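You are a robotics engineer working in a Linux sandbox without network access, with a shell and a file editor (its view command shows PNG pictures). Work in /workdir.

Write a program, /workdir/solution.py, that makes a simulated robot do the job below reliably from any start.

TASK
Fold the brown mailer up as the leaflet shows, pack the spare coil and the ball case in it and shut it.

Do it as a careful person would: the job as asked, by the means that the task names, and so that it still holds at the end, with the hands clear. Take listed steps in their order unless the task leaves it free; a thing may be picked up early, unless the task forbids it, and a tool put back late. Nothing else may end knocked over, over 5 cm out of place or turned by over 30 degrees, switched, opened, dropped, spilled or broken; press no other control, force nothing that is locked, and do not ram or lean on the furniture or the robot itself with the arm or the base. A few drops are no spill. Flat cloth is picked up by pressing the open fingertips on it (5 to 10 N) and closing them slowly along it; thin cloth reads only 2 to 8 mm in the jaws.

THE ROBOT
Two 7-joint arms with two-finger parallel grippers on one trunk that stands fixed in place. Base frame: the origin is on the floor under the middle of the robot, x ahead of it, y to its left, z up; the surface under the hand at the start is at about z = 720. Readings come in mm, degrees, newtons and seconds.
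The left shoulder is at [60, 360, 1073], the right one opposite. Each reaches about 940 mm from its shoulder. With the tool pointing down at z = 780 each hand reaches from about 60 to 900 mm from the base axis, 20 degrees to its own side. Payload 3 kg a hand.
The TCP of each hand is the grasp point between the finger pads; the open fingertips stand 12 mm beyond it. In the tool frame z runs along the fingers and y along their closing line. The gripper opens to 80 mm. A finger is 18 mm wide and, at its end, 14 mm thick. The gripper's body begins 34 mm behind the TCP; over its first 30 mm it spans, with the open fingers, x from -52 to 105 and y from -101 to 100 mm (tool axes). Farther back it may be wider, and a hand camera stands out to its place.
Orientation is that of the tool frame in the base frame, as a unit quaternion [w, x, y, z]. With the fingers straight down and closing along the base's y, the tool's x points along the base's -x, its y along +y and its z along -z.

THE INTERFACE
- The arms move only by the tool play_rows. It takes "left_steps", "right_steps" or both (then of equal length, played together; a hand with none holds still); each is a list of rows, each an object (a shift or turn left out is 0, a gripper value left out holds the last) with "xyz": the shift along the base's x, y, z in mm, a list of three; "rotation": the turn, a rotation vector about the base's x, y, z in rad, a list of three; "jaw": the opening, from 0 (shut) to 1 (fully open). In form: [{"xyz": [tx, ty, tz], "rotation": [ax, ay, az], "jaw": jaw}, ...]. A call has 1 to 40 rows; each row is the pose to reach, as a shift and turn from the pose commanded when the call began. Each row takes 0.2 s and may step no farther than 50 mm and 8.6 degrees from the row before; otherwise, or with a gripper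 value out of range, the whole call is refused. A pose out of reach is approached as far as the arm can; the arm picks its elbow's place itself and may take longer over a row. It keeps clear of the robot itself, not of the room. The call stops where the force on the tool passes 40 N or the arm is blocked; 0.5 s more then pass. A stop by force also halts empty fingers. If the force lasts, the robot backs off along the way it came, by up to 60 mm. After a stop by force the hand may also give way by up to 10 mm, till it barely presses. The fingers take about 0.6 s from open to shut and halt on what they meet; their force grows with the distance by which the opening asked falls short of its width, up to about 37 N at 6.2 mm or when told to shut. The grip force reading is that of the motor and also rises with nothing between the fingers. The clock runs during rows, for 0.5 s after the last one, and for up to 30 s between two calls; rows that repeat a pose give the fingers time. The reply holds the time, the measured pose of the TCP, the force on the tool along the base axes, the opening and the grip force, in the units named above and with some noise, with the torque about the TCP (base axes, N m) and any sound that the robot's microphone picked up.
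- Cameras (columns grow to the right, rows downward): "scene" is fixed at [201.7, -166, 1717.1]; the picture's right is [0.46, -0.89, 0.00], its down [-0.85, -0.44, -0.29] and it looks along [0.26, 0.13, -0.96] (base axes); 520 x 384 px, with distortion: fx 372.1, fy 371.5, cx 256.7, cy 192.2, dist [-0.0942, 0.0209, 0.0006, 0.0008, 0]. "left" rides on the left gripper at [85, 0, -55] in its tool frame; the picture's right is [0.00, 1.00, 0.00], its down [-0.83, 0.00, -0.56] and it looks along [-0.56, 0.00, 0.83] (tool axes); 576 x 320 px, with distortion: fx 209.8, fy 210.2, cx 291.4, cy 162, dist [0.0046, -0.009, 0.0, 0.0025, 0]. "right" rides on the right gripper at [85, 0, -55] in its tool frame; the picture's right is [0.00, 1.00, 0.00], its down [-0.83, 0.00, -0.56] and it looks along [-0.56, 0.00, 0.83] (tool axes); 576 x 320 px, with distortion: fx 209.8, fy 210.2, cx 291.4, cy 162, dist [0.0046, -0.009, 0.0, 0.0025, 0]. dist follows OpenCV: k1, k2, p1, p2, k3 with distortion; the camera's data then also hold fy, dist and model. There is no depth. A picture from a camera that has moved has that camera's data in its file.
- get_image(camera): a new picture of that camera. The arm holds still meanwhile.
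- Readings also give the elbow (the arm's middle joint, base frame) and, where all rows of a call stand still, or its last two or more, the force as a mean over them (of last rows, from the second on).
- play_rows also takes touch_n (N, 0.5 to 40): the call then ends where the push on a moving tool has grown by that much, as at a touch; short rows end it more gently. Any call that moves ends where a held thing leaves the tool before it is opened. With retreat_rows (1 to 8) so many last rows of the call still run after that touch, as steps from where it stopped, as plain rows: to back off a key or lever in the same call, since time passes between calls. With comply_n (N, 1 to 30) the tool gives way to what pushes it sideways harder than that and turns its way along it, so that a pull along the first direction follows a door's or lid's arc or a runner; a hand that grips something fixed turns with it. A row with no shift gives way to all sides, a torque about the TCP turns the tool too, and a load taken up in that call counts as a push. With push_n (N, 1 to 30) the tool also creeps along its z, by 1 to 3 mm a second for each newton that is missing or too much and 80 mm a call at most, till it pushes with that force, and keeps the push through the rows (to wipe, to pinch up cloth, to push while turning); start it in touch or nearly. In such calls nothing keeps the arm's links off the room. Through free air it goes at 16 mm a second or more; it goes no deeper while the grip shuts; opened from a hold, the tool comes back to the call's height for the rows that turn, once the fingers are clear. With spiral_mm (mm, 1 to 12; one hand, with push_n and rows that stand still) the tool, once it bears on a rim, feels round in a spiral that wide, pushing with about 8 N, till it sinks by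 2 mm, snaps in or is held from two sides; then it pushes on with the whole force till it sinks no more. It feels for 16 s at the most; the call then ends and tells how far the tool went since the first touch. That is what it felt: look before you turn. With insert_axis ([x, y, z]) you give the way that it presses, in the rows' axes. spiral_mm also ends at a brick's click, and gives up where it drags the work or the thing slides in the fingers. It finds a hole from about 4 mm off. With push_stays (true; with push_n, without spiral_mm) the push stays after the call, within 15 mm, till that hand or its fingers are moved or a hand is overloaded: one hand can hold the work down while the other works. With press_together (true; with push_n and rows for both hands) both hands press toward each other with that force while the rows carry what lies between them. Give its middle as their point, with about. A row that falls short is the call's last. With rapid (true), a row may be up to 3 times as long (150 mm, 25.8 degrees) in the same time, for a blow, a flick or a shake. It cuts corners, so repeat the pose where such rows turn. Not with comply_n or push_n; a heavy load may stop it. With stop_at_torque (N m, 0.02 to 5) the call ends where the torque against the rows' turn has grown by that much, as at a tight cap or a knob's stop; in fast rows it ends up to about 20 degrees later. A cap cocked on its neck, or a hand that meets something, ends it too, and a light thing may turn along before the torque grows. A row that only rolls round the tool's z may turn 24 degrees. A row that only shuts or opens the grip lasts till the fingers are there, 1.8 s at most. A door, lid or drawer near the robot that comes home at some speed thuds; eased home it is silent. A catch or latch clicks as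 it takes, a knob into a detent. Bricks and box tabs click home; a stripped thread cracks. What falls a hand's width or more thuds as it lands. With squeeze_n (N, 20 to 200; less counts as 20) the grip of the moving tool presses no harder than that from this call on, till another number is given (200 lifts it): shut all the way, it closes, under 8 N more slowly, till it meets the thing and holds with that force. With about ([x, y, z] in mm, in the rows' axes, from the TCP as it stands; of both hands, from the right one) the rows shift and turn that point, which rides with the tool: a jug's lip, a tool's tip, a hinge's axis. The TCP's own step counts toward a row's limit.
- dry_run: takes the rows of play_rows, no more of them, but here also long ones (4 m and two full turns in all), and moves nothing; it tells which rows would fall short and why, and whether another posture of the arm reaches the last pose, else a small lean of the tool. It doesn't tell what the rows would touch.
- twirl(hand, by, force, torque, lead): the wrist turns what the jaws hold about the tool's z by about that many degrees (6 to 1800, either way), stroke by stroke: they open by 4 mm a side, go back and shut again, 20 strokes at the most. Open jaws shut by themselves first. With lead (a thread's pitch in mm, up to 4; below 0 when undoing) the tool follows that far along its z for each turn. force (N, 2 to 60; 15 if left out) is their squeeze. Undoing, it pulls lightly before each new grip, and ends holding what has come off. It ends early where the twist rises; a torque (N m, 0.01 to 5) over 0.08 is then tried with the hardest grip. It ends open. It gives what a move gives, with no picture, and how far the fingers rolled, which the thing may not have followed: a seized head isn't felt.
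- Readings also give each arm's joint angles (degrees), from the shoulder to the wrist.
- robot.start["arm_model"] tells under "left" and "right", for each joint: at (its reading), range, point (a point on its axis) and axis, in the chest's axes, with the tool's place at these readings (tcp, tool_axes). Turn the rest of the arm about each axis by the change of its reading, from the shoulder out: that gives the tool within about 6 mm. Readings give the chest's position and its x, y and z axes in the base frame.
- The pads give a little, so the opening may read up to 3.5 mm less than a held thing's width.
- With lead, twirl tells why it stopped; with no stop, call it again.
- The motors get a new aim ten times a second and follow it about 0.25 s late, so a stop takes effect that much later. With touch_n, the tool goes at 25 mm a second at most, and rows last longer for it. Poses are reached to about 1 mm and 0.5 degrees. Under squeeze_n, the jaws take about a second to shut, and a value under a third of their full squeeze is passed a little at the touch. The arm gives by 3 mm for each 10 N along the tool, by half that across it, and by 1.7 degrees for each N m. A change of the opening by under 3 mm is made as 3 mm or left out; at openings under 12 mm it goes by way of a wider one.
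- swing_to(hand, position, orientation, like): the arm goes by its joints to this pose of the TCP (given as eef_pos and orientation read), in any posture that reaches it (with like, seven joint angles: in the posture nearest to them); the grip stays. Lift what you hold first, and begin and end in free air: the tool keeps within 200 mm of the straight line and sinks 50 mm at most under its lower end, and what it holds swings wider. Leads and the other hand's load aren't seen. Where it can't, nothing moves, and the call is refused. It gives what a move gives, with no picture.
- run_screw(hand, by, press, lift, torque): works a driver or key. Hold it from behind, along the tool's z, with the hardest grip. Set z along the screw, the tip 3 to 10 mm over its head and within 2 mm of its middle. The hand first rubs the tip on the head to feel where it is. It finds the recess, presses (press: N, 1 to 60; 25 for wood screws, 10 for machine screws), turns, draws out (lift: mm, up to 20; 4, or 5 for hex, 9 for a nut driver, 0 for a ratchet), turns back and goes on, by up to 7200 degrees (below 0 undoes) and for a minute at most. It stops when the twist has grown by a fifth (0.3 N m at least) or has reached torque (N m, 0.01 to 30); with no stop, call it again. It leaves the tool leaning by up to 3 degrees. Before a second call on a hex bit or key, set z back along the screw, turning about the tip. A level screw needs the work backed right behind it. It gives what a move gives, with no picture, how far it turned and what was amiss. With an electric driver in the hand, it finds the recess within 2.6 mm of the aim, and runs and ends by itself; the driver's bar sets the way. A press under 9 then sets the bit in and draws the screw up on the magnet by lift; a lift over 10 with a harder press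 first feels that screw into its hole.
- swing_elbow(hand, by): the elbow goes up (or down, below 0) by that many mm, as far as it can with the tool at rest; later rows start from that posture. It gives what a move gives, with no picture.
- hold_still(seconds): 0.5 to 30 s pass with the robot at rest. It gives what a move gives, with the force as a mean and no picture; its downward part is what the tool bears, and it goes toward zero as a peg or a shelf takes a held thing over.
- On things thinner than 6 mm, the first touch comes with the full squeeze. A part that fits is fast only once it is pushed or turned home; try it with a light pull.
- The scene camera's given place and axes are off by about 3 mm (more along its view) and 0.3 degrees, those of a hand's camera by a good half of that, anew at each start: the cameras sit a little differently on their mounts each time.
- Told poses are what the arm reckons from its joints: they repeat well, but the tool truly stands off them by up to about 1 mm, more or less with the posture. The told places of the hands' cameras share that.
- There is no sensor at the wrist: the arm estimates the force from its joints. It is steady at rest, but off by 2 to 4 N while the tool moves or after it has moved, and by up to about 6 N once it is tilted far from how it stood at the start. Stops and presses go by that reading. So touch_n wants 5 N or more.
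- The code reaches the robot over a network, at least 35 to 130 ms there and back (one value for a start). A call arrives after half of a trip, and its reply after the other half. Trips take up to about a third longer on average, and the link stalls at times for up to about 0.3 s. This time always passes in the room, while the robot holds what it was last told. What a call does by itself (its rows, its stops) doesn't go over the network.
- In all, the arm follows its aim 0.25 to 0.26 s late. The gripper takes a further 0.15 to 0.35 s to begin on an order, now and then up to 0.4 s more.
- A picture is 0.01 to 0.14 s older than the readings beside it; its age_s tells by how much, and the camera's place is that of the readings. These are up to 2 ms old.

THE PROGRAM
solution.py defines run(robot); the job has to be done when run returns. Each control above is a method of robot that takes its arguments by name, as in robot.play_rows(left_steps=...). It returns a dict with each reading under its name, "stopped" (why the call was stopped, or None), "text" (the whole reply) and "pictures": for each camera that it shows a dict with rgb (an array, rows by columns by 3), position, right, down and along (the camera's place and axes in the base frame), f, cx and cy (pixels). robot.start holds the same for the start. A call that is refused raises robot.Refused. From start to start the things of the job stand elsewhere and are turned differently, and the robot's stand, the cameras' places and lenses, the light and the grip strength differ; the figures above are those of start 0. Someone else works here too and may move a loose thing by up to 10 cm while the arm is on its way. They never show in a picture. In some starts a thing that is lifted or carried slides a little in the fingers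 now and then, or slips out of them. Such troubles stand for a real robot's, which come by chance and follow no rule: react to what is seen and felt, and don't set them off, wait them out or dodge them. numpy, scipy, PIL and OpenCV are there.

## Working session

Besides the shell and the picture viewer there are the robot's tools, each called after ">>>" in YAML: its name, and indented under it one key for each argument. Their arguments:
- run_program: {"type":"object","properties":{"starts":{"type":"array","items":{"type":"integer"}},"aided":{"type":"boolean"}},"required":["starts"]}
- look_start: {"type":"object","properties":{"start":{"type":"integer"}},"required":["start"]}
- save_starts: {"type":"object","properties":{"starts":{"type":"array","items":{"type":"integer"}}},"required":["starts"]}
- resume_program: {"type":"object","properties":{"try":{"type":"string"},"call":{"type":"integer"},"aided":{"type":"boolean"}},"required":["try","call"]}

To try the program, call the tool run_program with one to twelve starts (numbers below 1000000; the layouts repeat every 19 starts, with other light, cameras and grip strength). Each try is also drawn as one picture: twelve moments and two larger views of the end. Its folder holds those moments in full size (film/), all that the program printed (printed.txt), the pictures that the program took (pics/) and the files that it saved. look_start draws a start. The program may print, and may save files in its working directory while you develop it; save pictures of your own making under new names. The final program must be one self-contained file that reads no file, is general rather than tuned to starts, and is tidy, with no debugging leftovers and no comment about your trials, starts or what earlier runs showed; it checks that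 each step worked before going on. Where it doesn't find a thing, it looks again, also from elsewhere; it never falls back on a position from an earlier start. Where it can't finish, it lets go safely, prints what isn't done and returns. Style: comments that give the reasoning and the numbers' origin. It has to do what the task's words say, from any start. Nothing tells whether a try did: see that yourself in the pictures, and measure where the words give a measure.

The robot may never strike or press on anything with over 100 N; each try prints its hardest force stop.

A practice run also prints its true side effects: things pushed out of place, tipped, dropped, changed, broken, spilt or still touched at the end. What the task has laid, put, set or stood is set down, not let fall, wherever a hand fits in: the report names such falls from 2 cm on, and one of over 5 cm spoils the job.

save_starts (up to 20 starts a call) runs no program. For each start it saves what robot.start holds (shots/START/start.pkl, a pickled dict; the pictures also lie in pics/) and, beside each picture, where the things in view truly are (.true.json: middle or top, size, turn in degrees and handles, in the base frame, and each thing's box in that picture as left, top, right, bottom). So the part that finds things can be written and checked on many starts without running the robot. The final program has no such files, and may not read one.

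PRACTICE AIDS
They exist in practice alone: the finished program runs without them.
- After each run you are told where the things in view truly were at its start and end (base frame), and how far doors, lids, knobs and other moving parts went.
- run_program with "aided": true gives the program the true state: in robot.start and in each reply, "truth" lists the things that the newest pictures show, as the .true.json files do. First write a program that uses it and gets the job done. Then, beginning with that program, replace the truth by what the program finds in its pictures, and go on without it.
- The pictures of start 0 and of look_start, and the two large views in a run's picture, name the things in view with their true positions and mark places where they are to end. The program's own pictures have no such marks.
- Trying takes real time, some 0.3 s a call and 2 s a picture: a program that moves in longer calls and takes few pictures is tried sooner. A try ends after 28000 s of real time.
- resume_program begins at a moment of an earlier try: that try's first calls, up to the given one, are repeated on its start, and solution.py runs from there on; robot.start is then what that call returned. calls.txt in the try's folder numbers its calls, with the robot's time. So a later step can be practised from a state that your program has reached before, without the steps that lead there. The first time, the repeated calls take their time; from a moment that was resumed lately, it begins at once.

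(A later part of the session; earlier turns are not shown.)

View /workdir/runs/062_start4/film.png

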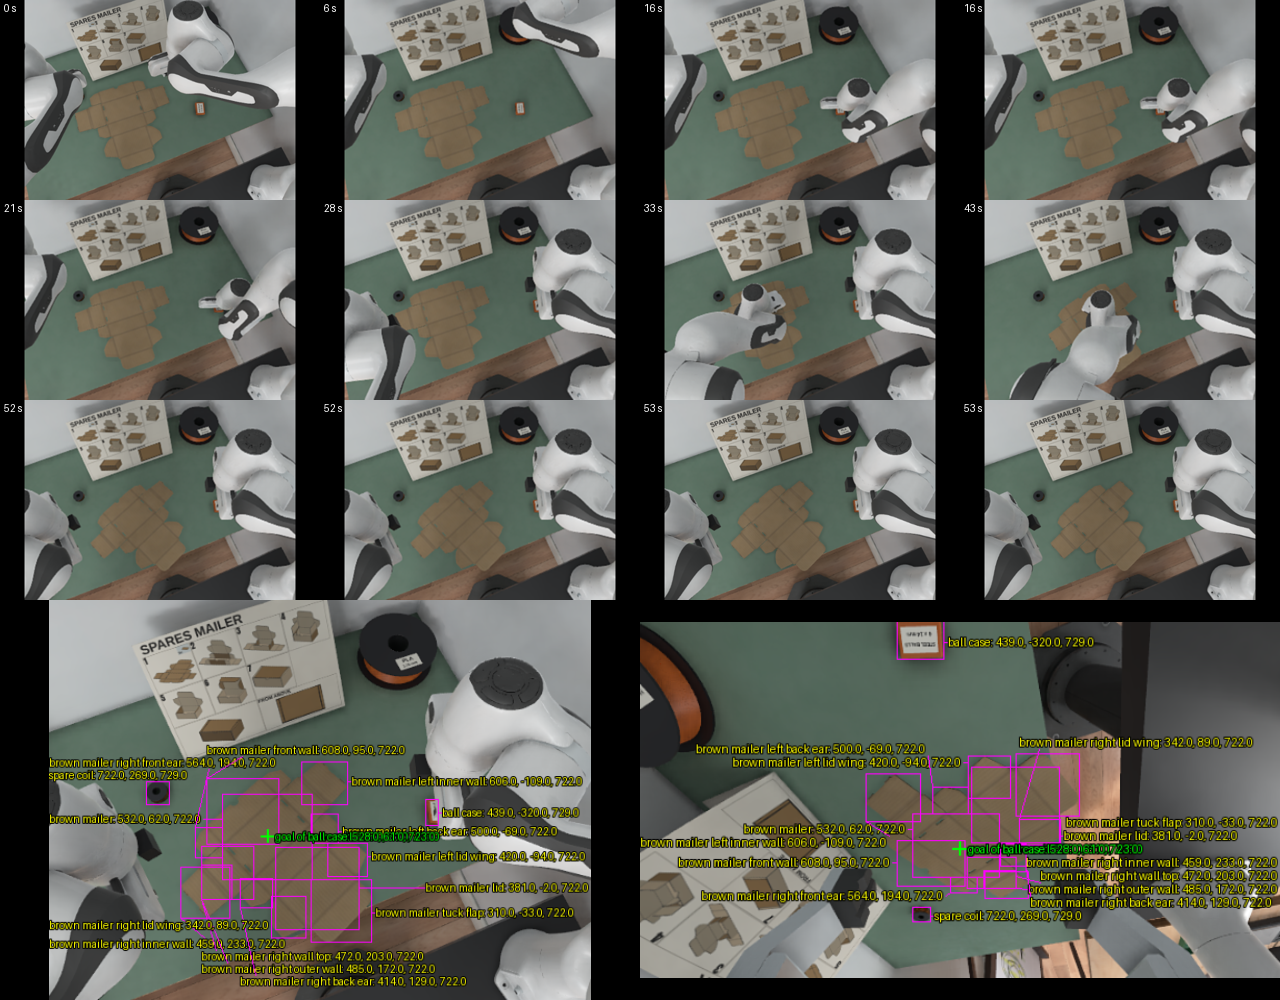

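```bash
cd /workdir && ls && wc -l dev/src/*.py && cat dev/src/10_motion.py
```

```text
a.png
build.py
dev
geo.py
last.sh
lastb.sh
m1.png
m2.png
mont.py
pics
runs
shots
snaps
solution.py
start0
  205 dev/src/10_motion.py
  200 dev/src/20_vision.py
   56 dev/src/30_survey.py
  196 dev/src/40_look.py
  210 dev/src/50_job.py
  107 dev/src/60_shut.py
  974 total
import re
from collections import namedtuple

import cv2
import numpy as np
from scipy.spatial.transform import Rotation

TABLE = 720.0
SHOULDER = {"left": np.array([60.0, 360.0]), "right": np.array([60.0, -360.0])}
SIDE = {"left": -1, "right": 1}
SIDE_HAND = {-1: "left", 1: "right"}
OTHER = {"left": "right", "right": "left"}
TIP = 12.0          # the fingertips stand this far beyond the TCP
HALF_FINGER = 9.0   # half a finger's width
CARD = 2.8

HALF_BASE_X, HALF_BASE_Y = 88.3, 52.4
WALL = 61.0
LID = 102.0
TUCK = 55.0
EAR_HINGE, EAR = 85.0, 48.5
WALL_TOP = 6.6
INNER_WALL, HALF_INNER_WALL, TAB = 57.0, 48.5, 3.5
WING_HINGE = 77.0
EAR_OUTLINE = ((0, 2.6), (EAR, 2.6), (EAR, 41), (27, 58.4), (0, 58.4))
WING_OUTLINE = ((0, 3), (15, 6), (23, 10), (38, 25), (48, 42), (53, 60), (53, 77), (0, 97))
TUCK_OUTLINE = ((73, 0), (73, 39), (68, 50), (57, TUCK))
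ITEM_HEIGHT = 18.0


def vec(*values):
    return np.array(values, float)


def heading(degrees):
    return vec(np.cos(np.radians(degrees)), np.sin(np.radians(degrees)))


def turned(v, degrees):
    c, s = heading(degrees)
    v = np.asarray(v, float)
    return np.stack([c * v[..., 0] - s * v[..., 1], s * v[..., 0] + c * v[..., 1]], -1)


def wrap(degrees, middle=0.0):
    return (degrees - middle + 180) % 360 - 180 + middle


class Trouble(Exception):
    """A step did not go as planned."""


class Pose:
    def __init__(self, xy, z, camera, lean=(0, 0), jaw=None):
        self.xy, self.z, self.camera = np.array(xy, float), float(z), float(camera)
        self.lean, self.jaw = np.array(lean, float), jaw

    @classmethod
    def of(cls, xy, z, rotation):
        up = -rotation.apply([0, 0, 1])
        angle = np.degrees(np.arccos(np.clip(up[2], -1, 1)))
        lean = up[:2] * angle / max(np.hypot(*up[:2]), 1e-9)
        side = (cls(xy, z, 0, lean).rotation().inv() * rotation).apply([1, 0, 0])
        return cls(xy, z, -np.degrees(np.arctan2(side[1], side[0])), lean)

    def but(self, **changes):
        return Pose(**{**vars(self), **changes})

    def position(self):
        return vec(*self.xy, TABLE + self.z)

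    def rotation(self):
        tilt = Rotation.from_rotvec(vec(-self.lean[1], self.lean[0], 0), degrees=True)
        return tilt * Rotation.from_euler("xz", [180, self.camera], degrees=True)

    def on_tip(self):
        """The pose that puts the fingertips, not the TCP, at this place."""
        back = -TIP * self.rotation().apply([0, 0, 1])
        return self.but(xy=self.xy + back[:2], z=self.z + back[2])

    def toward(self, other, part):
        return Pose(*(a + (b - a) * part for a, b in zip(
            (self.xy, self.z, self.camera, self.lean), (other.xy, other.z, other.camera, other.lean))), other.jaw)


class Frame:
    def __init__(self, xy=(0, 0), yaw=0.0):
        self.xy, self.yaw = np.array(xy, float), float(yaw)

    def point(self, xy):
        return self.xy + turned(xy, self.yaw)

    def local(self, xy):
        return turned(np.asarray(xy) - self.xy, -self.yaw)

    def pose(self, pose):
        return pose.but(xy=self.point(pose.xy), camera=pose.camera + self.yaw, lean=turned(pose.lean, self.yaw))

    def local_pose(self, pose):
        return pose.but(xy=self.local(pose.xy), camera=pose.camera - self.yaw, lean=turned(pose.lean, -self.yaw))


ROOM = Frame()


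class Arms:
    def __init__(self, robot):
        self.robot, self.reading = robot, robot.start
        self.aim = {hand: self.measured(hand) for hand in SHOULDER}
        self.jaw = {hand: None for hand in SHOULDER}
        self.clicks = 0

    def measured(self, hand, frame=ROOM):
        x, y, z = self.reading[hand + "_eef_pos"]
        rotation = Rotation.from_quat(np.roll(self.reading[hand + "_orientation"], -1))
        return frame.local_pose(self.in_range(hand, Pose.of((x, y), z - TABLE, rotation)))

    def width(self, hand):
        return self.reading[hand + "_gripper_width"]

    def at(self, hand, frame=ROOM):
        return frame.local_pose(self.aim[hand])

    def lag(self, hand, frame=ROOM):
        """How far the hand is held back from its aim: at about 2.3 N a millimetre, a finer gauge than the force reading."""
        return self.measured(hand, frame).position() - self.at(hand, frame).position()

    @staticmethod
    def mid_wrist(hand, xy):
        """The camera's bearing with the last joint in the middle of its range, which is 164 degrees either way."""
        dx, dy = xy - SHOULDER[hand]
        return np.degrees(np.arctan2(dy, dx)) - SIDE[hand] * 135

    def in_range(self, hand, pose):
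        return pose.but(camera=wrap(pose.camera, self.mid_wrist(hand, pose.xy)))

    def rows(self, paths, frame, step, turn):
        rows = {hand: [] for hand in paths}
        now = {hand: self.aim[hand] for hand in paths}
        for i in range(max(map(len, paths.values()))):
            goal = {hand: self.in_range(hand, frame.pose(path[min(i, len(path) - 1)])) for hand, path in paths.items()}
            count = 1
            for hand in paths:
                a, b = now[hand], goal[hand]
                angle = np.hypot(b.camera - a.camera, np.linalg.norm(b.lean - a.lean))
                count = max(count, np.linalg.norm(b.position() - a.position()) / step, angle / turn)
            count = int(np.ceil(count - 1e-6))
            for hand in paths:
                rows[hand] += [now[hand].toward(goal[hand], k / count) for k in range(1, count + 1)]
            now = goal
        return rows

    def row(self, hand, pose):
        start = self.aim[hand]
        row = {"xyz": (pose.position() - start.position()).tolist(),
               "rotation": (pose.rotation() * start.rotation().inv()).as_rotvec().tolist()}
        # An order to shut that is given again makes shut fingers open for a moment, so only changes are sent.
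        if pose.jaw not in (None, self.jaw[hand]):
            row["jaw"], self.jaw[hand] = pose.jaw / 80, pose.jaw
        return row

    def move(self, paths, frame=ROOM, step=40.0, turn=8.0, knocks=2, yielding=False, **options):
        rows = self.rows(paths, frame, step, turn)
        while any(rows.values()):
            steps = {hand + "_steps": [self.row(hand, pose) for pose in rows[hand][:40]] for hand in rows}
            self.reading = self.robot.play_rows(**steps, **options)
            self.clicks += self.reading["text"].count("click")
            stop = self.reading["stopped"]
            if not stop and "out of reach" not in self.reading["text"]:
                for hand in rows:
                    self.aim[hand], rows[hand] = rows[hand][:40][-1].but(jaw=None), rows[hand][40:]
                continue
            # After a stop the robot takes the measured poses of both hands as its aims.
            resting = {hand: [self.aim[hand]] for hand in SHOULDER if hand not in rows}
            self.aim = {hand: self.measured(hand) for hand in SHOULDER}
            row = re.search(r"row (\d+).*(passed its limit%s)" % ("|left the tool" * yielding), stop or "")
            if not row or not knocks:
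                raise Trouble(stop or "a hand could not reach its place")
            # A fingertip that chatters on something hard trips the limit too, so go on from just before the stop.
            knocks -= 1
            if resting:
                self.move(resting, step=2, knocks=0)
            done = max(int(row.group(1)) - 2, 0)
            self.jaw.update(dict.fromkeys(rows))
            rows = self.rows({hand: rows[hand][done:] for hand in rows}, ROOM, step, turn)

    def picture(self, hand):
        return self.robot.get_image(camera=hand)["pictures"][hand]

    def wait(self, seconds):
        self.reading = self.robot.hold_still(seconds=seconds)
        self.clicks += self.reading["text"].count("click")

    def travel(self, goals, frame=ROOM, height=110.0, **options):
        """Up, across and down again."""
        paths = {}
        for hand, goal in goals.items():
            now = self.at(hand, frame)
            paths[hand] = [now.but(z=max(now.z, height)), goal.but(z=max(goal.z, height)), goal]
        self.move(paths, frame, **options)

    def grip(self, hand, jaw, **options):
        self.move({hand: [self.aim[hand].but(jaw=jaw)]}, **options)
        return self.width(hand)
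```

```bash
cd /workdir && cat dev/src/20_vision.py
```

```text
def list_panels():
    """name: (parent, a point of its crease, direction from the crease outward, outline), all in the flat blank."""
    def band(x, near, far):
        return [(-x, near), (x, near), (x, far), (-x, far)]

    lid, tuck = HALF_BASE_Y + WALL, HALF_BASE_Y + WALL + LID
    top, inner = HALF_BASE_X + WALL, HALF_BASE_X + WALL + WALL_TOP
    panels = {
        "base": (None, (0, 0), (0, 1), band(HALF_BASE_X, -HALF_BASE_Y, HALF_BASE_Y)),
        "front wall": ("base", (0, -HALF_BASE_Y), (0, -1), band(EAR_HINGE, -HALF_BASE_Y, -lid)),
        "back wall": ("base", (0, HALF_BASE_Y), (0, 1), band(EAR_HINGE, HALF_BASE_Y, lid)),
        "lid": ("back wall", (0, lid), (0, 1), band(WING_HINGE, lid, tuck)),
        "tuck flap": ("lid", (0, tuck), (0, 1), [(s * x, tuck + y) for s in (-1, 1) for x, y in TUCK_OUTLINE]),
    }
    for hand, side in SIDE.items():
        for name, parent, x, y, outline in (
                ("front ear", "front wall", EAR_HINGE, -HALF_BASE_Y, vec(1, -1) * EAR_OUTLINE),
                ("back ear", "back wall", EAR_HINGE, HALF_BASE_Y, EAR_OUTLINE),
                ("wing", "lid", WING_HINGE, lid, WING_OUTLINE),
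                ("outer wall", "base", HALF_BASE_X, 0, np.fliplr(band(HALF_BASE_Y, 0, WALL))),
                ("wall top", hand + " outer wall", top, 0, np.fliplr(band(HALF_BASE_Y, 0, WALL_TOP))),
                ("inner wall", hand + " wall top", inner, 0, np.fliplr(band(HALF_INNER_WALL, 0, INNER_WALL + TAB)))):
            panels[hand + " " + name] = (parent, (side * x, y), (side, 0), vec(side, 1) * (vec(x, y) + outline))
    return panels


PANELS = list_panels()
CREASES = list(PANELS)[1:]


def prism(outline, low, high):
    return np.array([(x, y, z) for z in (low, high) for x, y in outline])


def frame_of(state):
    return Frame((state["x"], state["y"]), state["yaw"])


def set_on_table(solids, state):
    frame = frame_of(state)
    return [np.column_stack([frame.point(solid[:, :2]), TABLE + solid[:, 2]]) for solid in solids]


def mailer_shape(state):
    """The corners of every panel, for a state that gives x, y, yaw and the angle of each crease."""
    motions, solids = {None: np.eye(4)}, []
    for name, (parent, (x, y), (dx, dy), outline) in PANELS.items():
        fold, pivot = np.eye(4), vec(x, y, CARD / 2)
        fold[:3, :3] = cv2.Rodrigues(np.radians(state.get(name, 0)) * vec(dy, -dx, 0))[0]
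        fold[:3, 3] = pivot - fold[:3, :3] @ pivot
        motion = motions[name] = motions[parent] @ fold
        solids.append(prism(outline, 0, CARD) @ motion[:3, :3].T + motion[:3, 3])
    return set_on_table(solids, state)


def coil_shape(state):
    return set_on_table([prism([25 * heading(a) for a in range(0, 360, 20)], 0, ITEM_HEIGHT)], state)


def case_shape(state):
    return set_on_table([prism([(-28, -20), (28, -20), (28, 20), (-28, 20)], 0, ITEM_HEIGHT)], state)


def finger_shape(pose, opening):
    """The two fingers of a hand, a little too large. They slant outward toward the gripper's body."""
    corners = np.array([(x, opening / 2 + y, z) for x in (-11, 11) for y, z in ((-2, 14), (17, 14), (-2, -10), (32, -28), (15, -36))])
    return [pose.position() + pose.rotation().apply(corners * (1, side, 1)) for side in (-1, 1)]


class View:
    """One picture, with maps that say how much each pixel looks like the table, card, coil or case."""

    def __init__(self, picture, fingers=(), table_edge=None):
        self.camera = picture
        rgb = cv2.GaussianBlur(picture["rgb"].astype(np.float32), (0, 0), 0.7) + 1
        hue = np.log(rgb[..., [0, 2]] / rgb[..., [1]])
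        # Colours are taken as log ratios to green, less those of the green table in the same picture,
        # which cancels shadows and the camera's cast.
        green = (hue[..., 0] < -0.12) & (hue[..., 1] < -0.03) & (rgb[..., 1] > 40)
        if green.sum() < 500:
            green = np.ones_like(green)
        red, blue = np.moveaxis(hue - np.median(hue[green], 0), -1, 0)
        light = rgb[..., 1] / np.median(rgb[..., 1][green])
        # On that scale card is (0.36, -0.135), grey is (0.21, 0.13) and the case's orange has a red above 0.7.
        self.maps = {
            "table": np.clip(2 - np.hypot(red, blue) / 0.07, 0, 1),
            "card": np.clip(5.26 * red - 0.8 * blue - 1, -1, 1) * (red < 0.7),
            "coil": np.clip((0.8 - light) / 0.15, 0, 1) * np.clip(blue / 0.04, 0, 1) * (red < 0.4),
            "case": np.clip(np.maximum((red - 0.5) / 0.2, (light - 1.1) / 0.15 * (blue > 0)), 0, 1),
            "thing": np.clip(np.hypot(red, blue) / 0.13 - 1, -1, 1),
        }
        for values in self.maps.values():
            values[self.mask(fingers)] = 0
        if table_edge:
            # The floor is as brown as the card, so whatever shows beyond the table's front edge counts for nothing.
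            floor = np.stack(np.meshgrid(table_edge - vec(0, 60, 400), np.arange(-1000, 1001, 50), TABLE), -1).reshape(-1, 3)
            self.maps["card"][self.mask([floor[self.depth(floor) > 50]])] = 0

    def depth(self, points):
        return (points - self.camera["position"]) @ self.camera["along"]

    def pixels(self, points):
        camera = self.camera
        depth = np.maximum(self.depth(points), 1)
        x, y = ((points - camera["position"]) @ camera[axis] / depth for axis in ("right", "down"))
        k1, k2, p1, p2, k3 = camera["dist"]
        r2 = np.minimum(x * x + y * y, 3)  # the lens model does not hold farther out
        gain = 1 + r2 * (k1 + r2 * (k2 + r2 * k3))
        bent = np.clip(x, -2, 2), np.clip(y, -2, 2)
        u = x * gain + 2 * p1 * bent[0] * bent[1] + p2 * (r2 + 2 * bent[0] ** 2)
        v = y * gain + 2 * p2 * bent[0] * bent[1] + p1 * (r2 + 2 * bent[1] ** 2)
        # cx and cy count from the picture's corner, which lies half a pixel before the first pixel's middle.
        return np.clip(np.stack([camera["f"] * u + camera["cx"], camera["fy"] * v + camera["cy"]], -1) - 0.5, -9000, 9000)

    def sample(self, name, pixels):
        if not pixels.size:
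            return pixels[..., 0]
        return cv2.remap(self.maps[name], pixels.astype(np.float32), None, cv2.INTER_LINEAR)

    def mask(self, solids):
        mask = np.zeros(self.maps["card"].shape, np.uint8)
        for solid in solids:
            if len(solid):
                cv2.fillConvexPoly(mask, cv2.convexHull(np.int32(self.pixels(solid) * 16)), 1, shift=4)
        return mask > 0

    def rim(self, solids):
        """Points 4 pixels apart round the solids' joint outline, as blends of their corners, with outward normals."""
        corners = self.pixels(np.vstack(solids))
        ends = np.cumsum([0] + [len(solid) for solid in solids])
        hulls = [a + cv2.convexHull(np.float32(corners[a:b]), returnPoints=False)[:, 0] for a, b in zip(ends, ends[1:])]
        first, second = np.concatenate(hulls), np.concatenate([np.roll(hull, -1) for hull in hulls])
        sides = corners[second] - corners[first]
        lengths = np.linalg.norm(sides, axis=1) + 1e-9
        normals = turned(sides / lengths[:, None], -90)
        counts = np.int32(np.minimum(lengths / 4, 60).round())
        side = np.repeat(np.arange(len(sides)), counts)
        part = (np.arange(len(side)) - (np.cumsum(counts) - counts)[side] + 0.5) / counts[side]
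        blend = np.eye(len(corners))[first[side]] * (1 - part[:, None]) + np.eye(len(corners))[second[side]] * part[:, None]
        # A point is on the joint outline if the pixels just outside it lie in none of the hulls.
        free, starts = np.ones(len(side), bool), np.cumsum([0] + [len(hull) for hull in hulls])[:-1]
        for gap in (0.5, 3):
            outside = (blend @ corners + gap * normals[side]) @ normals.T - (corners[first] * normals).sum(1)
            free &= (np.maximum.reduceat(outside, starts, 1) > 0).all(1)
        return blend[free], normals[side][free]

    def edge_offsets(self, name, spots, normals, reach):
        """How many pixels out along each normal the thing gives way to the table; nan where that is not seen."""
        offsets = np.arange(-reach - 3, reach + 3.1, 0.5)
        line = self.sample(name, spots[:, None] + offsets[:, None] * normals[:, None])
        window = np.lib.stride_tricks.sliding_window_view(line, 13, 1)
        crossing = (window[..., 6] > 0) & (window[..., 7] <= 0)
        crossing &= (window[..., :4].mean(-1) > 0.6) & (window[..., -3:].mean(-1) < -0.6)
        exact = offsets[6:-6] + 0.5 * window[..., 6] / np.maximum(window[..., 6] - window[..., 7], 1e-6)
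        nearest = np.where(crossing, np.abs(exact), np.inf).argmin(1)
        return np.where(crossing.any(1), exact[np.arange(len(spots)), nearest], np.nan)


def search(views, name, shape, state, choices):
    """Try the choices of one value after another, and keep those whose outline covers most of the thing."""
    def cover(trial):
        solids = shape(trial)
        return sum(view.maps[name][view.mask(solids)].sum() for view in views)

    for key, values in choices:
        state = max(({**state, key: value} for value in values(state[key])), key=cover)
    return state


def refine(views, name, shape, state, spread):
    """Least-squares fit of the outline to the edges in the pictures. spread: how far each value may be expected to be off.

    Returns the new state and the part of the outline that was found where the state puts it.
    """
    keys, start = list(spread), state
    # Each camera may be off by about a pixel either way, which its own two extra unknowns take up.
    pull = np.diag(1 / vec(*spread.values(), *[1] * 2 * len(views)) ** 2)
    for reach in (12, 8, 5, 4, 4):
        solids = shape(state)
        nudged = [np.vstack(shape({**state, key: state[key] + 1})) for key in keys]
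        slopes, errors, in_sight = [], [], 0
        for i, view in enumerate(views):
            blend, normals = view.rim(solids)
            spots = blend @ view.pixels(np.vstack(solids))
            moves = [((blend @ view.pixels(corners) - spots) * normals).sum(1) for corners in nudged]
            slopes.append(np.column_stack(moves + [normals * (i == k) for k in range(len(views))]))
            errors.append(view.edge_offsets(name, spots, normals, reach))
            in_sight += (np.abs(view.sample(name, spots[:, None] + vec(-4, 4)[:, None] * normals[:, None])).min(1) > 0.6).sum()
        slopes, errors = np.vstack(slopes), np.concatenate(errors)
        found = np.isfinite(errors)
        slopes, errors = slopes[found], errors[found]
        back = vec(*(start[key] - state[key] for key in keys), *[0] * 2 * len(views))
        change = np.zeros(len(pull))
        for _ in range(4):
            weighted = slopes.T / (1 + ((errors - slopes @ change) / (reach / 4)) ** 2)
            change = np.linalg.solve(weighted @ slopes + pull, weighted @ errors + pull @ back)
        state = {**state, **{key: state[key] + step for key, step in zip(keys, change)}}
    return state, (np.abs(errors - slopes @ change) < 1.5).sum() / max(in_sight, 20)
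```

```bash
cd /workdir && cat dev/src/30_survey.py dev/src/40_look.py
```

```text
class Plan:
    """The table as seen from above, put together from several pictures."""
    CELL = 5
    X, Y = np.mgrid[100:1200:CELL, -700:700:CELL]

    def __init__(self, views):
        points = np.dstack([self.X, self.Y, np.full(self.X.shape, TABLE)])
        spots = [view.pixels(points) for view in views]
        self.maps = {name: np.max([view.sample(name, at) for view, at in zip(views, spots)], 0).clip(0, 1)
                     for name in views[0].maps}
        self.ground = self.maps["table"]

    def drawn(self, solids):
        mask = np.zeros(self.X.shape, np.uint8)
        for solid in solids:
            cells = (solid[:, 1::-1] - (self.Y[0, 0], self.X[0, 0])) / self.CELL
            cv2.fillConvexPoly(mask, cv2.convexHull(np.int32(cells * 16)), 1, shift=4)
        return mask

    def at(self, values, xy):
        return values.flat[np.argmin(np.hypot(self.X - xy[0], self.Y - xy[1]))]

    def distance(self, mask):
        return cv2.distanceTransform(np.uint8(mask == 0), cv2.DIST_L2, 5) * self.CELL

    def add_ground(self, solids):
        """Let the blank count as ground, since things may lie against it or on it."""
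        self.ground = np.maximum(self.ground, self.maps["card"] * self.drawn(solids))

    def front_edge(self):
        return self.X[np.argmax((self.maps["table"] > 0.5).sum(1) * self.CELL > 100), 0]

    def obstacles(self, edge):
        """Where something broader than the coil or the case hides the ground: the leaflet, the spool, the wall."""
        hidden = (self.maps["thing"] > 0.5) & (self.ground < 0.5) & (self.X > edge)
        return cv2.morphologyEx(np.uint8(hidden), cv2.MORPH_OPEN, np.ones((17, 17))) > 0

    def find(self, name, shape, turns, edge):
        """Where the shape shows its colour and has ground all round. Returns the state and a score up to 1."""
        # What hangs over the table's edge cannot be told from the floor, so it gets a middling score.
        colour, ground = (np.where(self.X < edge, np.float32(0.6), values)
                          for values in (self.maps[name] * (1 - self.ground), self.ground))
        row, column = np.array(self.X.shape) // 2
        best = (-np.inf,)
        for yaw in turns:
            inside = self.drawn(shape({"x": self.X[row, 0], "y": self.Y[0, column], "yaw": yaw}))
            ring = cv2.dilate(inside, np.ones((11, 11))) - cv2.dilate(inside, np.ones((5, 5)))
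            left, top, width, height = cv2.boundingRect(ring)
            score = np.prod([
                cv2.filter2D(values, -1, np.float32(part[top:top + height, left:left + width] / part.sum()),
                             anchor=(int(column - left), int(row - top)), borderType=cv2.BORDER_CONSTANT)
                for values, part in ((colour, cv2.erode(inside, np.ones((3, 3)))), (ground, ring))], 0)
            best = max(best, (score.max(), self.X.flat[score.argmax()], self.Y.flat[score.argmax()], yaw))
        return dict(zip(("x", "y", "yaw"), map(float, best[1:]))), best[0]


Item = namedtuple("Item", "shape turns width bearings x")
ITEMS = {"case": Item(case_shape, range(0, 180, 30), 40, (0, 180), 28),
         "coil": Item(coil_shape, [0], 50, range(0, 360, 30), -24)}
LOOKOUTS = ((480, 230), (660, 330), (420, 330), (600, 170))
PIVOT = (0, 45)


class Job:
    def __init__(self, robot):
        self.arms = Arms(robot)
        self.mailer, self.items = None, {}
        self.plan = self.edge = self.obstacles = None
        self.lid_hand = None

    @property
    def box(self):
        return frame_of(self.mailer)

    def note(self, *a):
        pass

    def go(self, hand, *poses, **options):
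        self.arms.move({hand: list(poses)}, self.box, **options)

    def retire(self, *hands):
        """Up and back to the hand's own side, where it is out of the other's way and sees the whole mailer."""
        paths = {}
        for hand in hands or SHOULDER:
            now, side = self.arms.at(hand, self.box), SIDE[hand]
            rest = Pose((side * 240, -15), 190, -90 + side * 45)
            paths[hand] = [now.but(z=max(now.z, 130)), rest, rest.but(z=330, camera=-90 + side * 75, jaw=80)]
        self.arms.move(paths, self.box)

    def snapshot(self, hand):
        return self.arms.picture(hand), finger_shape(self.arms.measured(hand), self.arms.width(hand))

    def plans(self):
        """Ever more views of the table, from one lookout after another."""
        snapshots = []
        for x, y in LOOKOUTS:
            self.arms.travel({hand: Pose((x, -side * y), 330, -side * 90, (0, side * 15), jaw=80)
                              for hand, side in SIDE.items()}, height=330)
            snapshots += map(self.snapshot, SIDE)
            # The fingers hide a part of each picture, which takes a second lookout to fill in.
            if len(snapshots) > 2:
                self.edge = self.edge or Plan([View(*snapshot) for snapshot in snapshots]).front_edge()
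                views = [View(*snapshot, self.edge) for snapshot in snapshots]
                yield Plan(views), views

    def survey(self):
        for plan, views in self.plans():
            mailer, score = plan.find("card", mailer_shape, range(0, 360, 5), self.edge)
            mailer, found = refine(views, "card", mailer_shape, mailer, {"x": 20, "y": 20, "yaw": 10})
            plan.add_ground(mailer_shape(mailer))
            items = {name: plan.find(name, item.shape, item.turns, self.edge) for name, item in ITEMS.items()}
            self.note("survey %.2f %.2f %s" % (score, found, [round(float(s), 2) for _, s in items.values()]), ())
            if found > 0.6 and all(score > 0.7 for _, score in items.values()):
                self.mailer, self.items = mailer, {name: state for name, (state, _) in items.items()}
                self.plan, self.obstacles = plan, plan.obstacles(self.edge)
                return
        raise Trouble("the mailer, the coil and the case were not all found")

    def find_again(self, name):
        for plan, _ in self.plans():
            plan.add_ground(mailer_shape(self.mailer))
            state, score = plan.find(name, ITEMS[name].shape, ITEMS[name].turns, self.edge)
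            if score > 0.7:
                self.items[name] = state
                return
        raise Trouble("the %s was not found" % name)

    def look(self, unsure=None):
        """Update the mailer's place and creases from the free hands' cameras. unsure: {crease: angles it may have}."""
        unsure = unsure or {}
        views = [View(*self.snapshot(hand), self.edge) for hand in SIDE if hand != self.lid_hand]
        scans = [(name, lambda _, angles=angles: angles) for name, angles in unsure.items()]
        spread = {"x": 20, "y": 20, "yaw": 10, **{name: 8 if name in unsure else 3 for name in CREASES if name in self.mailer}}
        for reach in (1, 5):
            shifts = [(key, lambda now, step=size * step: now + step * vec(0, -1, 1, -2, 2))
                      for size in (reach * 2, reach) for key, step in (("x", 5), ("y", 5), ("yaw", 2))]
            state = search(views, "card", mailer_shape, self.mailer, shifts + scans + shifts[3:] + scans)
            state, found = refine(views, "card", mailer_shape, state, spread)
            self.seen(views, unsure, state, found)
            if found > 0.6:
                self.mailer = state
                return
        raise Trouble("the mailer does not look as it should")

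    def seen(self, *a):
        pass

    def grasp_pose(self, hand, name):
        """Of the ways to take the thing, the one that keeps the hand off the obstacles and needs the least turning."""
        item, frame = ITEMS[name], frame_of(self.items[name])
        hand_outline = prism(((-54, -105), (40, -105), (112, -30), (112, 30), (40, 105), (-54, 105)), 0, 0)

        def cost(camera):
            footprint = self.plan.drawn(set_on_table([hand_outline], {**self.items[name], "yaw": camera}))
            return (footprint * self.obstacles).sum() * 5 + abs(wrap(camera - self.arms.mid_wrist(hand, frame.xy)))

        camera = min((frame.yaw + bearing for bearing in item.bearings), key=cost)
        return Pose(frame.xy, 6, camera, 6 * heading(camera), jaw=min(item.width + 30, 80)).on_tip()

    def take(self, name):
        """Look at the thing from close above, since it may have been moved, and grip it. Returns the hand."""
        item = ITEMS[name]
        for _ in range(4):
            hand = "left" if self.items[name]["y"] > self.box.xy[1] else "right"
            hover = self.grasp_pose(hand, name).but(z=140, jaw=80)
            self.arms.travel({hand: hover}, height=250 if self.arms.at(hand).z > 250 else 140)
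            view = View(*self.snapshot(hand), self.edge)
            plan = Plan([view])
            plan.add_ground(mailer_shape(self.mailer))
            state, score = plan.find(name, item.shape, item.turns, self.edge)
            state, found = max((refine([view], "thing", item.shape, {**state, "yaw": yaw}, {"x": 10, "y": 10, "yaw": 20})
                                for yaw in item.turns), key=lambda fit: fit[1])
            self.seen_item(name, view, state, score, found)
            if score < 0.6 or found < 0.4:
                self.find_again(name)
                continue
            self.items[name] = state
            grasp = self.grasp_pose(hand, name)
            if np.linalg.norm(grasp.xy - hover.xy) < 25:
                self.arms.move({hand: [grasp.but(z=140), grasp.but(z=45)]})
                self.arms.move({hand: [grasp]}, step=10, knocks=0)
                held = self.arms.grip(hand, 0, squeeze_n=25)
                self.note("held %.1f" % held, ())
                if abs(held - item.width) > 5:
                    raise Trouble("the %s is not between the fingers" % name)
                return hand
        raise Trouble("the %s could not be made out from close by" % name)

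    def seen_item(self, *a):
        pass

    def work_place(self):
        """Where the blank is folded: between the arms, with its lid away from the robot."""
        foot = self.plan.X[self.obstacles & (np.abs(self.plan.Y) < 250)].min(initial=1200)
        return Frame((min(max(min(foot - 335, 540), self.edge + 150), foot - 295), 20), -95)

    def slide_path(self):
        """The blank's frames on its way to the work place: straight there, and then round about the pivot."""
        goal, start = self.work_place(), self.box
        turn = wrap(goal.yaw - start.yaw)
        way = [(xy, start.yaw) for xy in np.linspace(start.point(PIVOT), goal.point(PIVOT), 8)]
        way += [(goal.point(PIVOT), start.yaw + part) for part in np.linspace(0, turn, 2 + int(abs(turn) / 8))[1:]]
        return [Frame(xy - turned(PIVOT, yaw), yaw) for xy, yaw in way]

    def room_to_spare(self):
        """For each cell of the plan, its distance from where the blank and the hands will be."""
        def state(frame):
            return {"x": frame.xy[0], "y": frame.xy[1], "yaw": frame.yaw}

        solids = [solid for frame in self.slide_path() for solid in mailer_shape(state(frame))]
        hands = prism(((-265, -120), (265, -120), (265, 130), (190, 240), (-190, 240), (-265, 130)), 0, 0)
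        return self.plan.distance(self.plan.drawn(solids + set_on_table([hands], state(self.work_place()))))

    def in_the_way(self, name):
        return self.plan.at(self.room_to_spare(), frame_of(self.items[name]).xy) < 45

    def set_aside(self, name):
        hand = self.take(name)
        plan, start = self.plan, frame_of(self.items[name]).xy
        free = (self.room_to_spare() > 65) & (plan.distance(self.obstacles) > 130) & (plan.X > self.edge + 80) & (plan.ground > 0.5)
        wish = self.work_place().point((SIDE[hand] * 340, 20))
        best = np.argmin(np.hypot(plan.X - wish[0], plan.Y - wish[1]) + 1000 * ~free)
        goal = vec(plan.X.flat[best], plan.Y.flat[best])
        now = self.arms.at(hand)
        down = now.but(xy=now.xy + goal - start)
        self.arms.move({hand: [now.but(z=now.z + 12), down.but(z=now.z + 12), down]}, step=20)
        self.arms.grip(hand, 80)
        self.items[name] = {**self.items[name], "x": goal[0], "y": goal[1]}
        self.arms.move({hand: [down.but(z=140)]})
        self.retire_to_lookout()

    def retire_to_lookout(self):
        work = self.work_place()
        self.arms.travel({hand: Pose((side * 240, -15), 330, -90 + side * 75, jaw=80) for hand, side in SIDE.items()}, work, 250)

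    def placed(self):
        off = self.work_place().local(self.box.xy)
        return np.abs(off).max() < 12 and abs(wrap(self.box.yaw - self.work_place().yaw)) < 3

    def slide_blank(self):
        path = self.slide_path()
        middle = (path[0].yaw + path[-1].yaw) / 2
        camera = self.arms.mid_wrist("left", path[-1].point(PIVOT)) - middle
        press = Pose(PIVOT, CARD - 4, camera, jaw=80).on_tip()
        self.arms.travel({"left": press.but(z=press.z + 12)}, self.box)
        self.go("left", press, step=3)
        self.arms.move({"left": [frame.pose(press) for frame in path]}, step=15, turn=5)
        self.arms.move({"left": [path[-1].pose(press.but(z=press.z + 12))]}, step=4)
        self.mailer.update(x=path[-1].xy[0], y=path[-1].xy[1], yaw=wrap(path[-1].yaw))
        self.retire_to_lookout()
```

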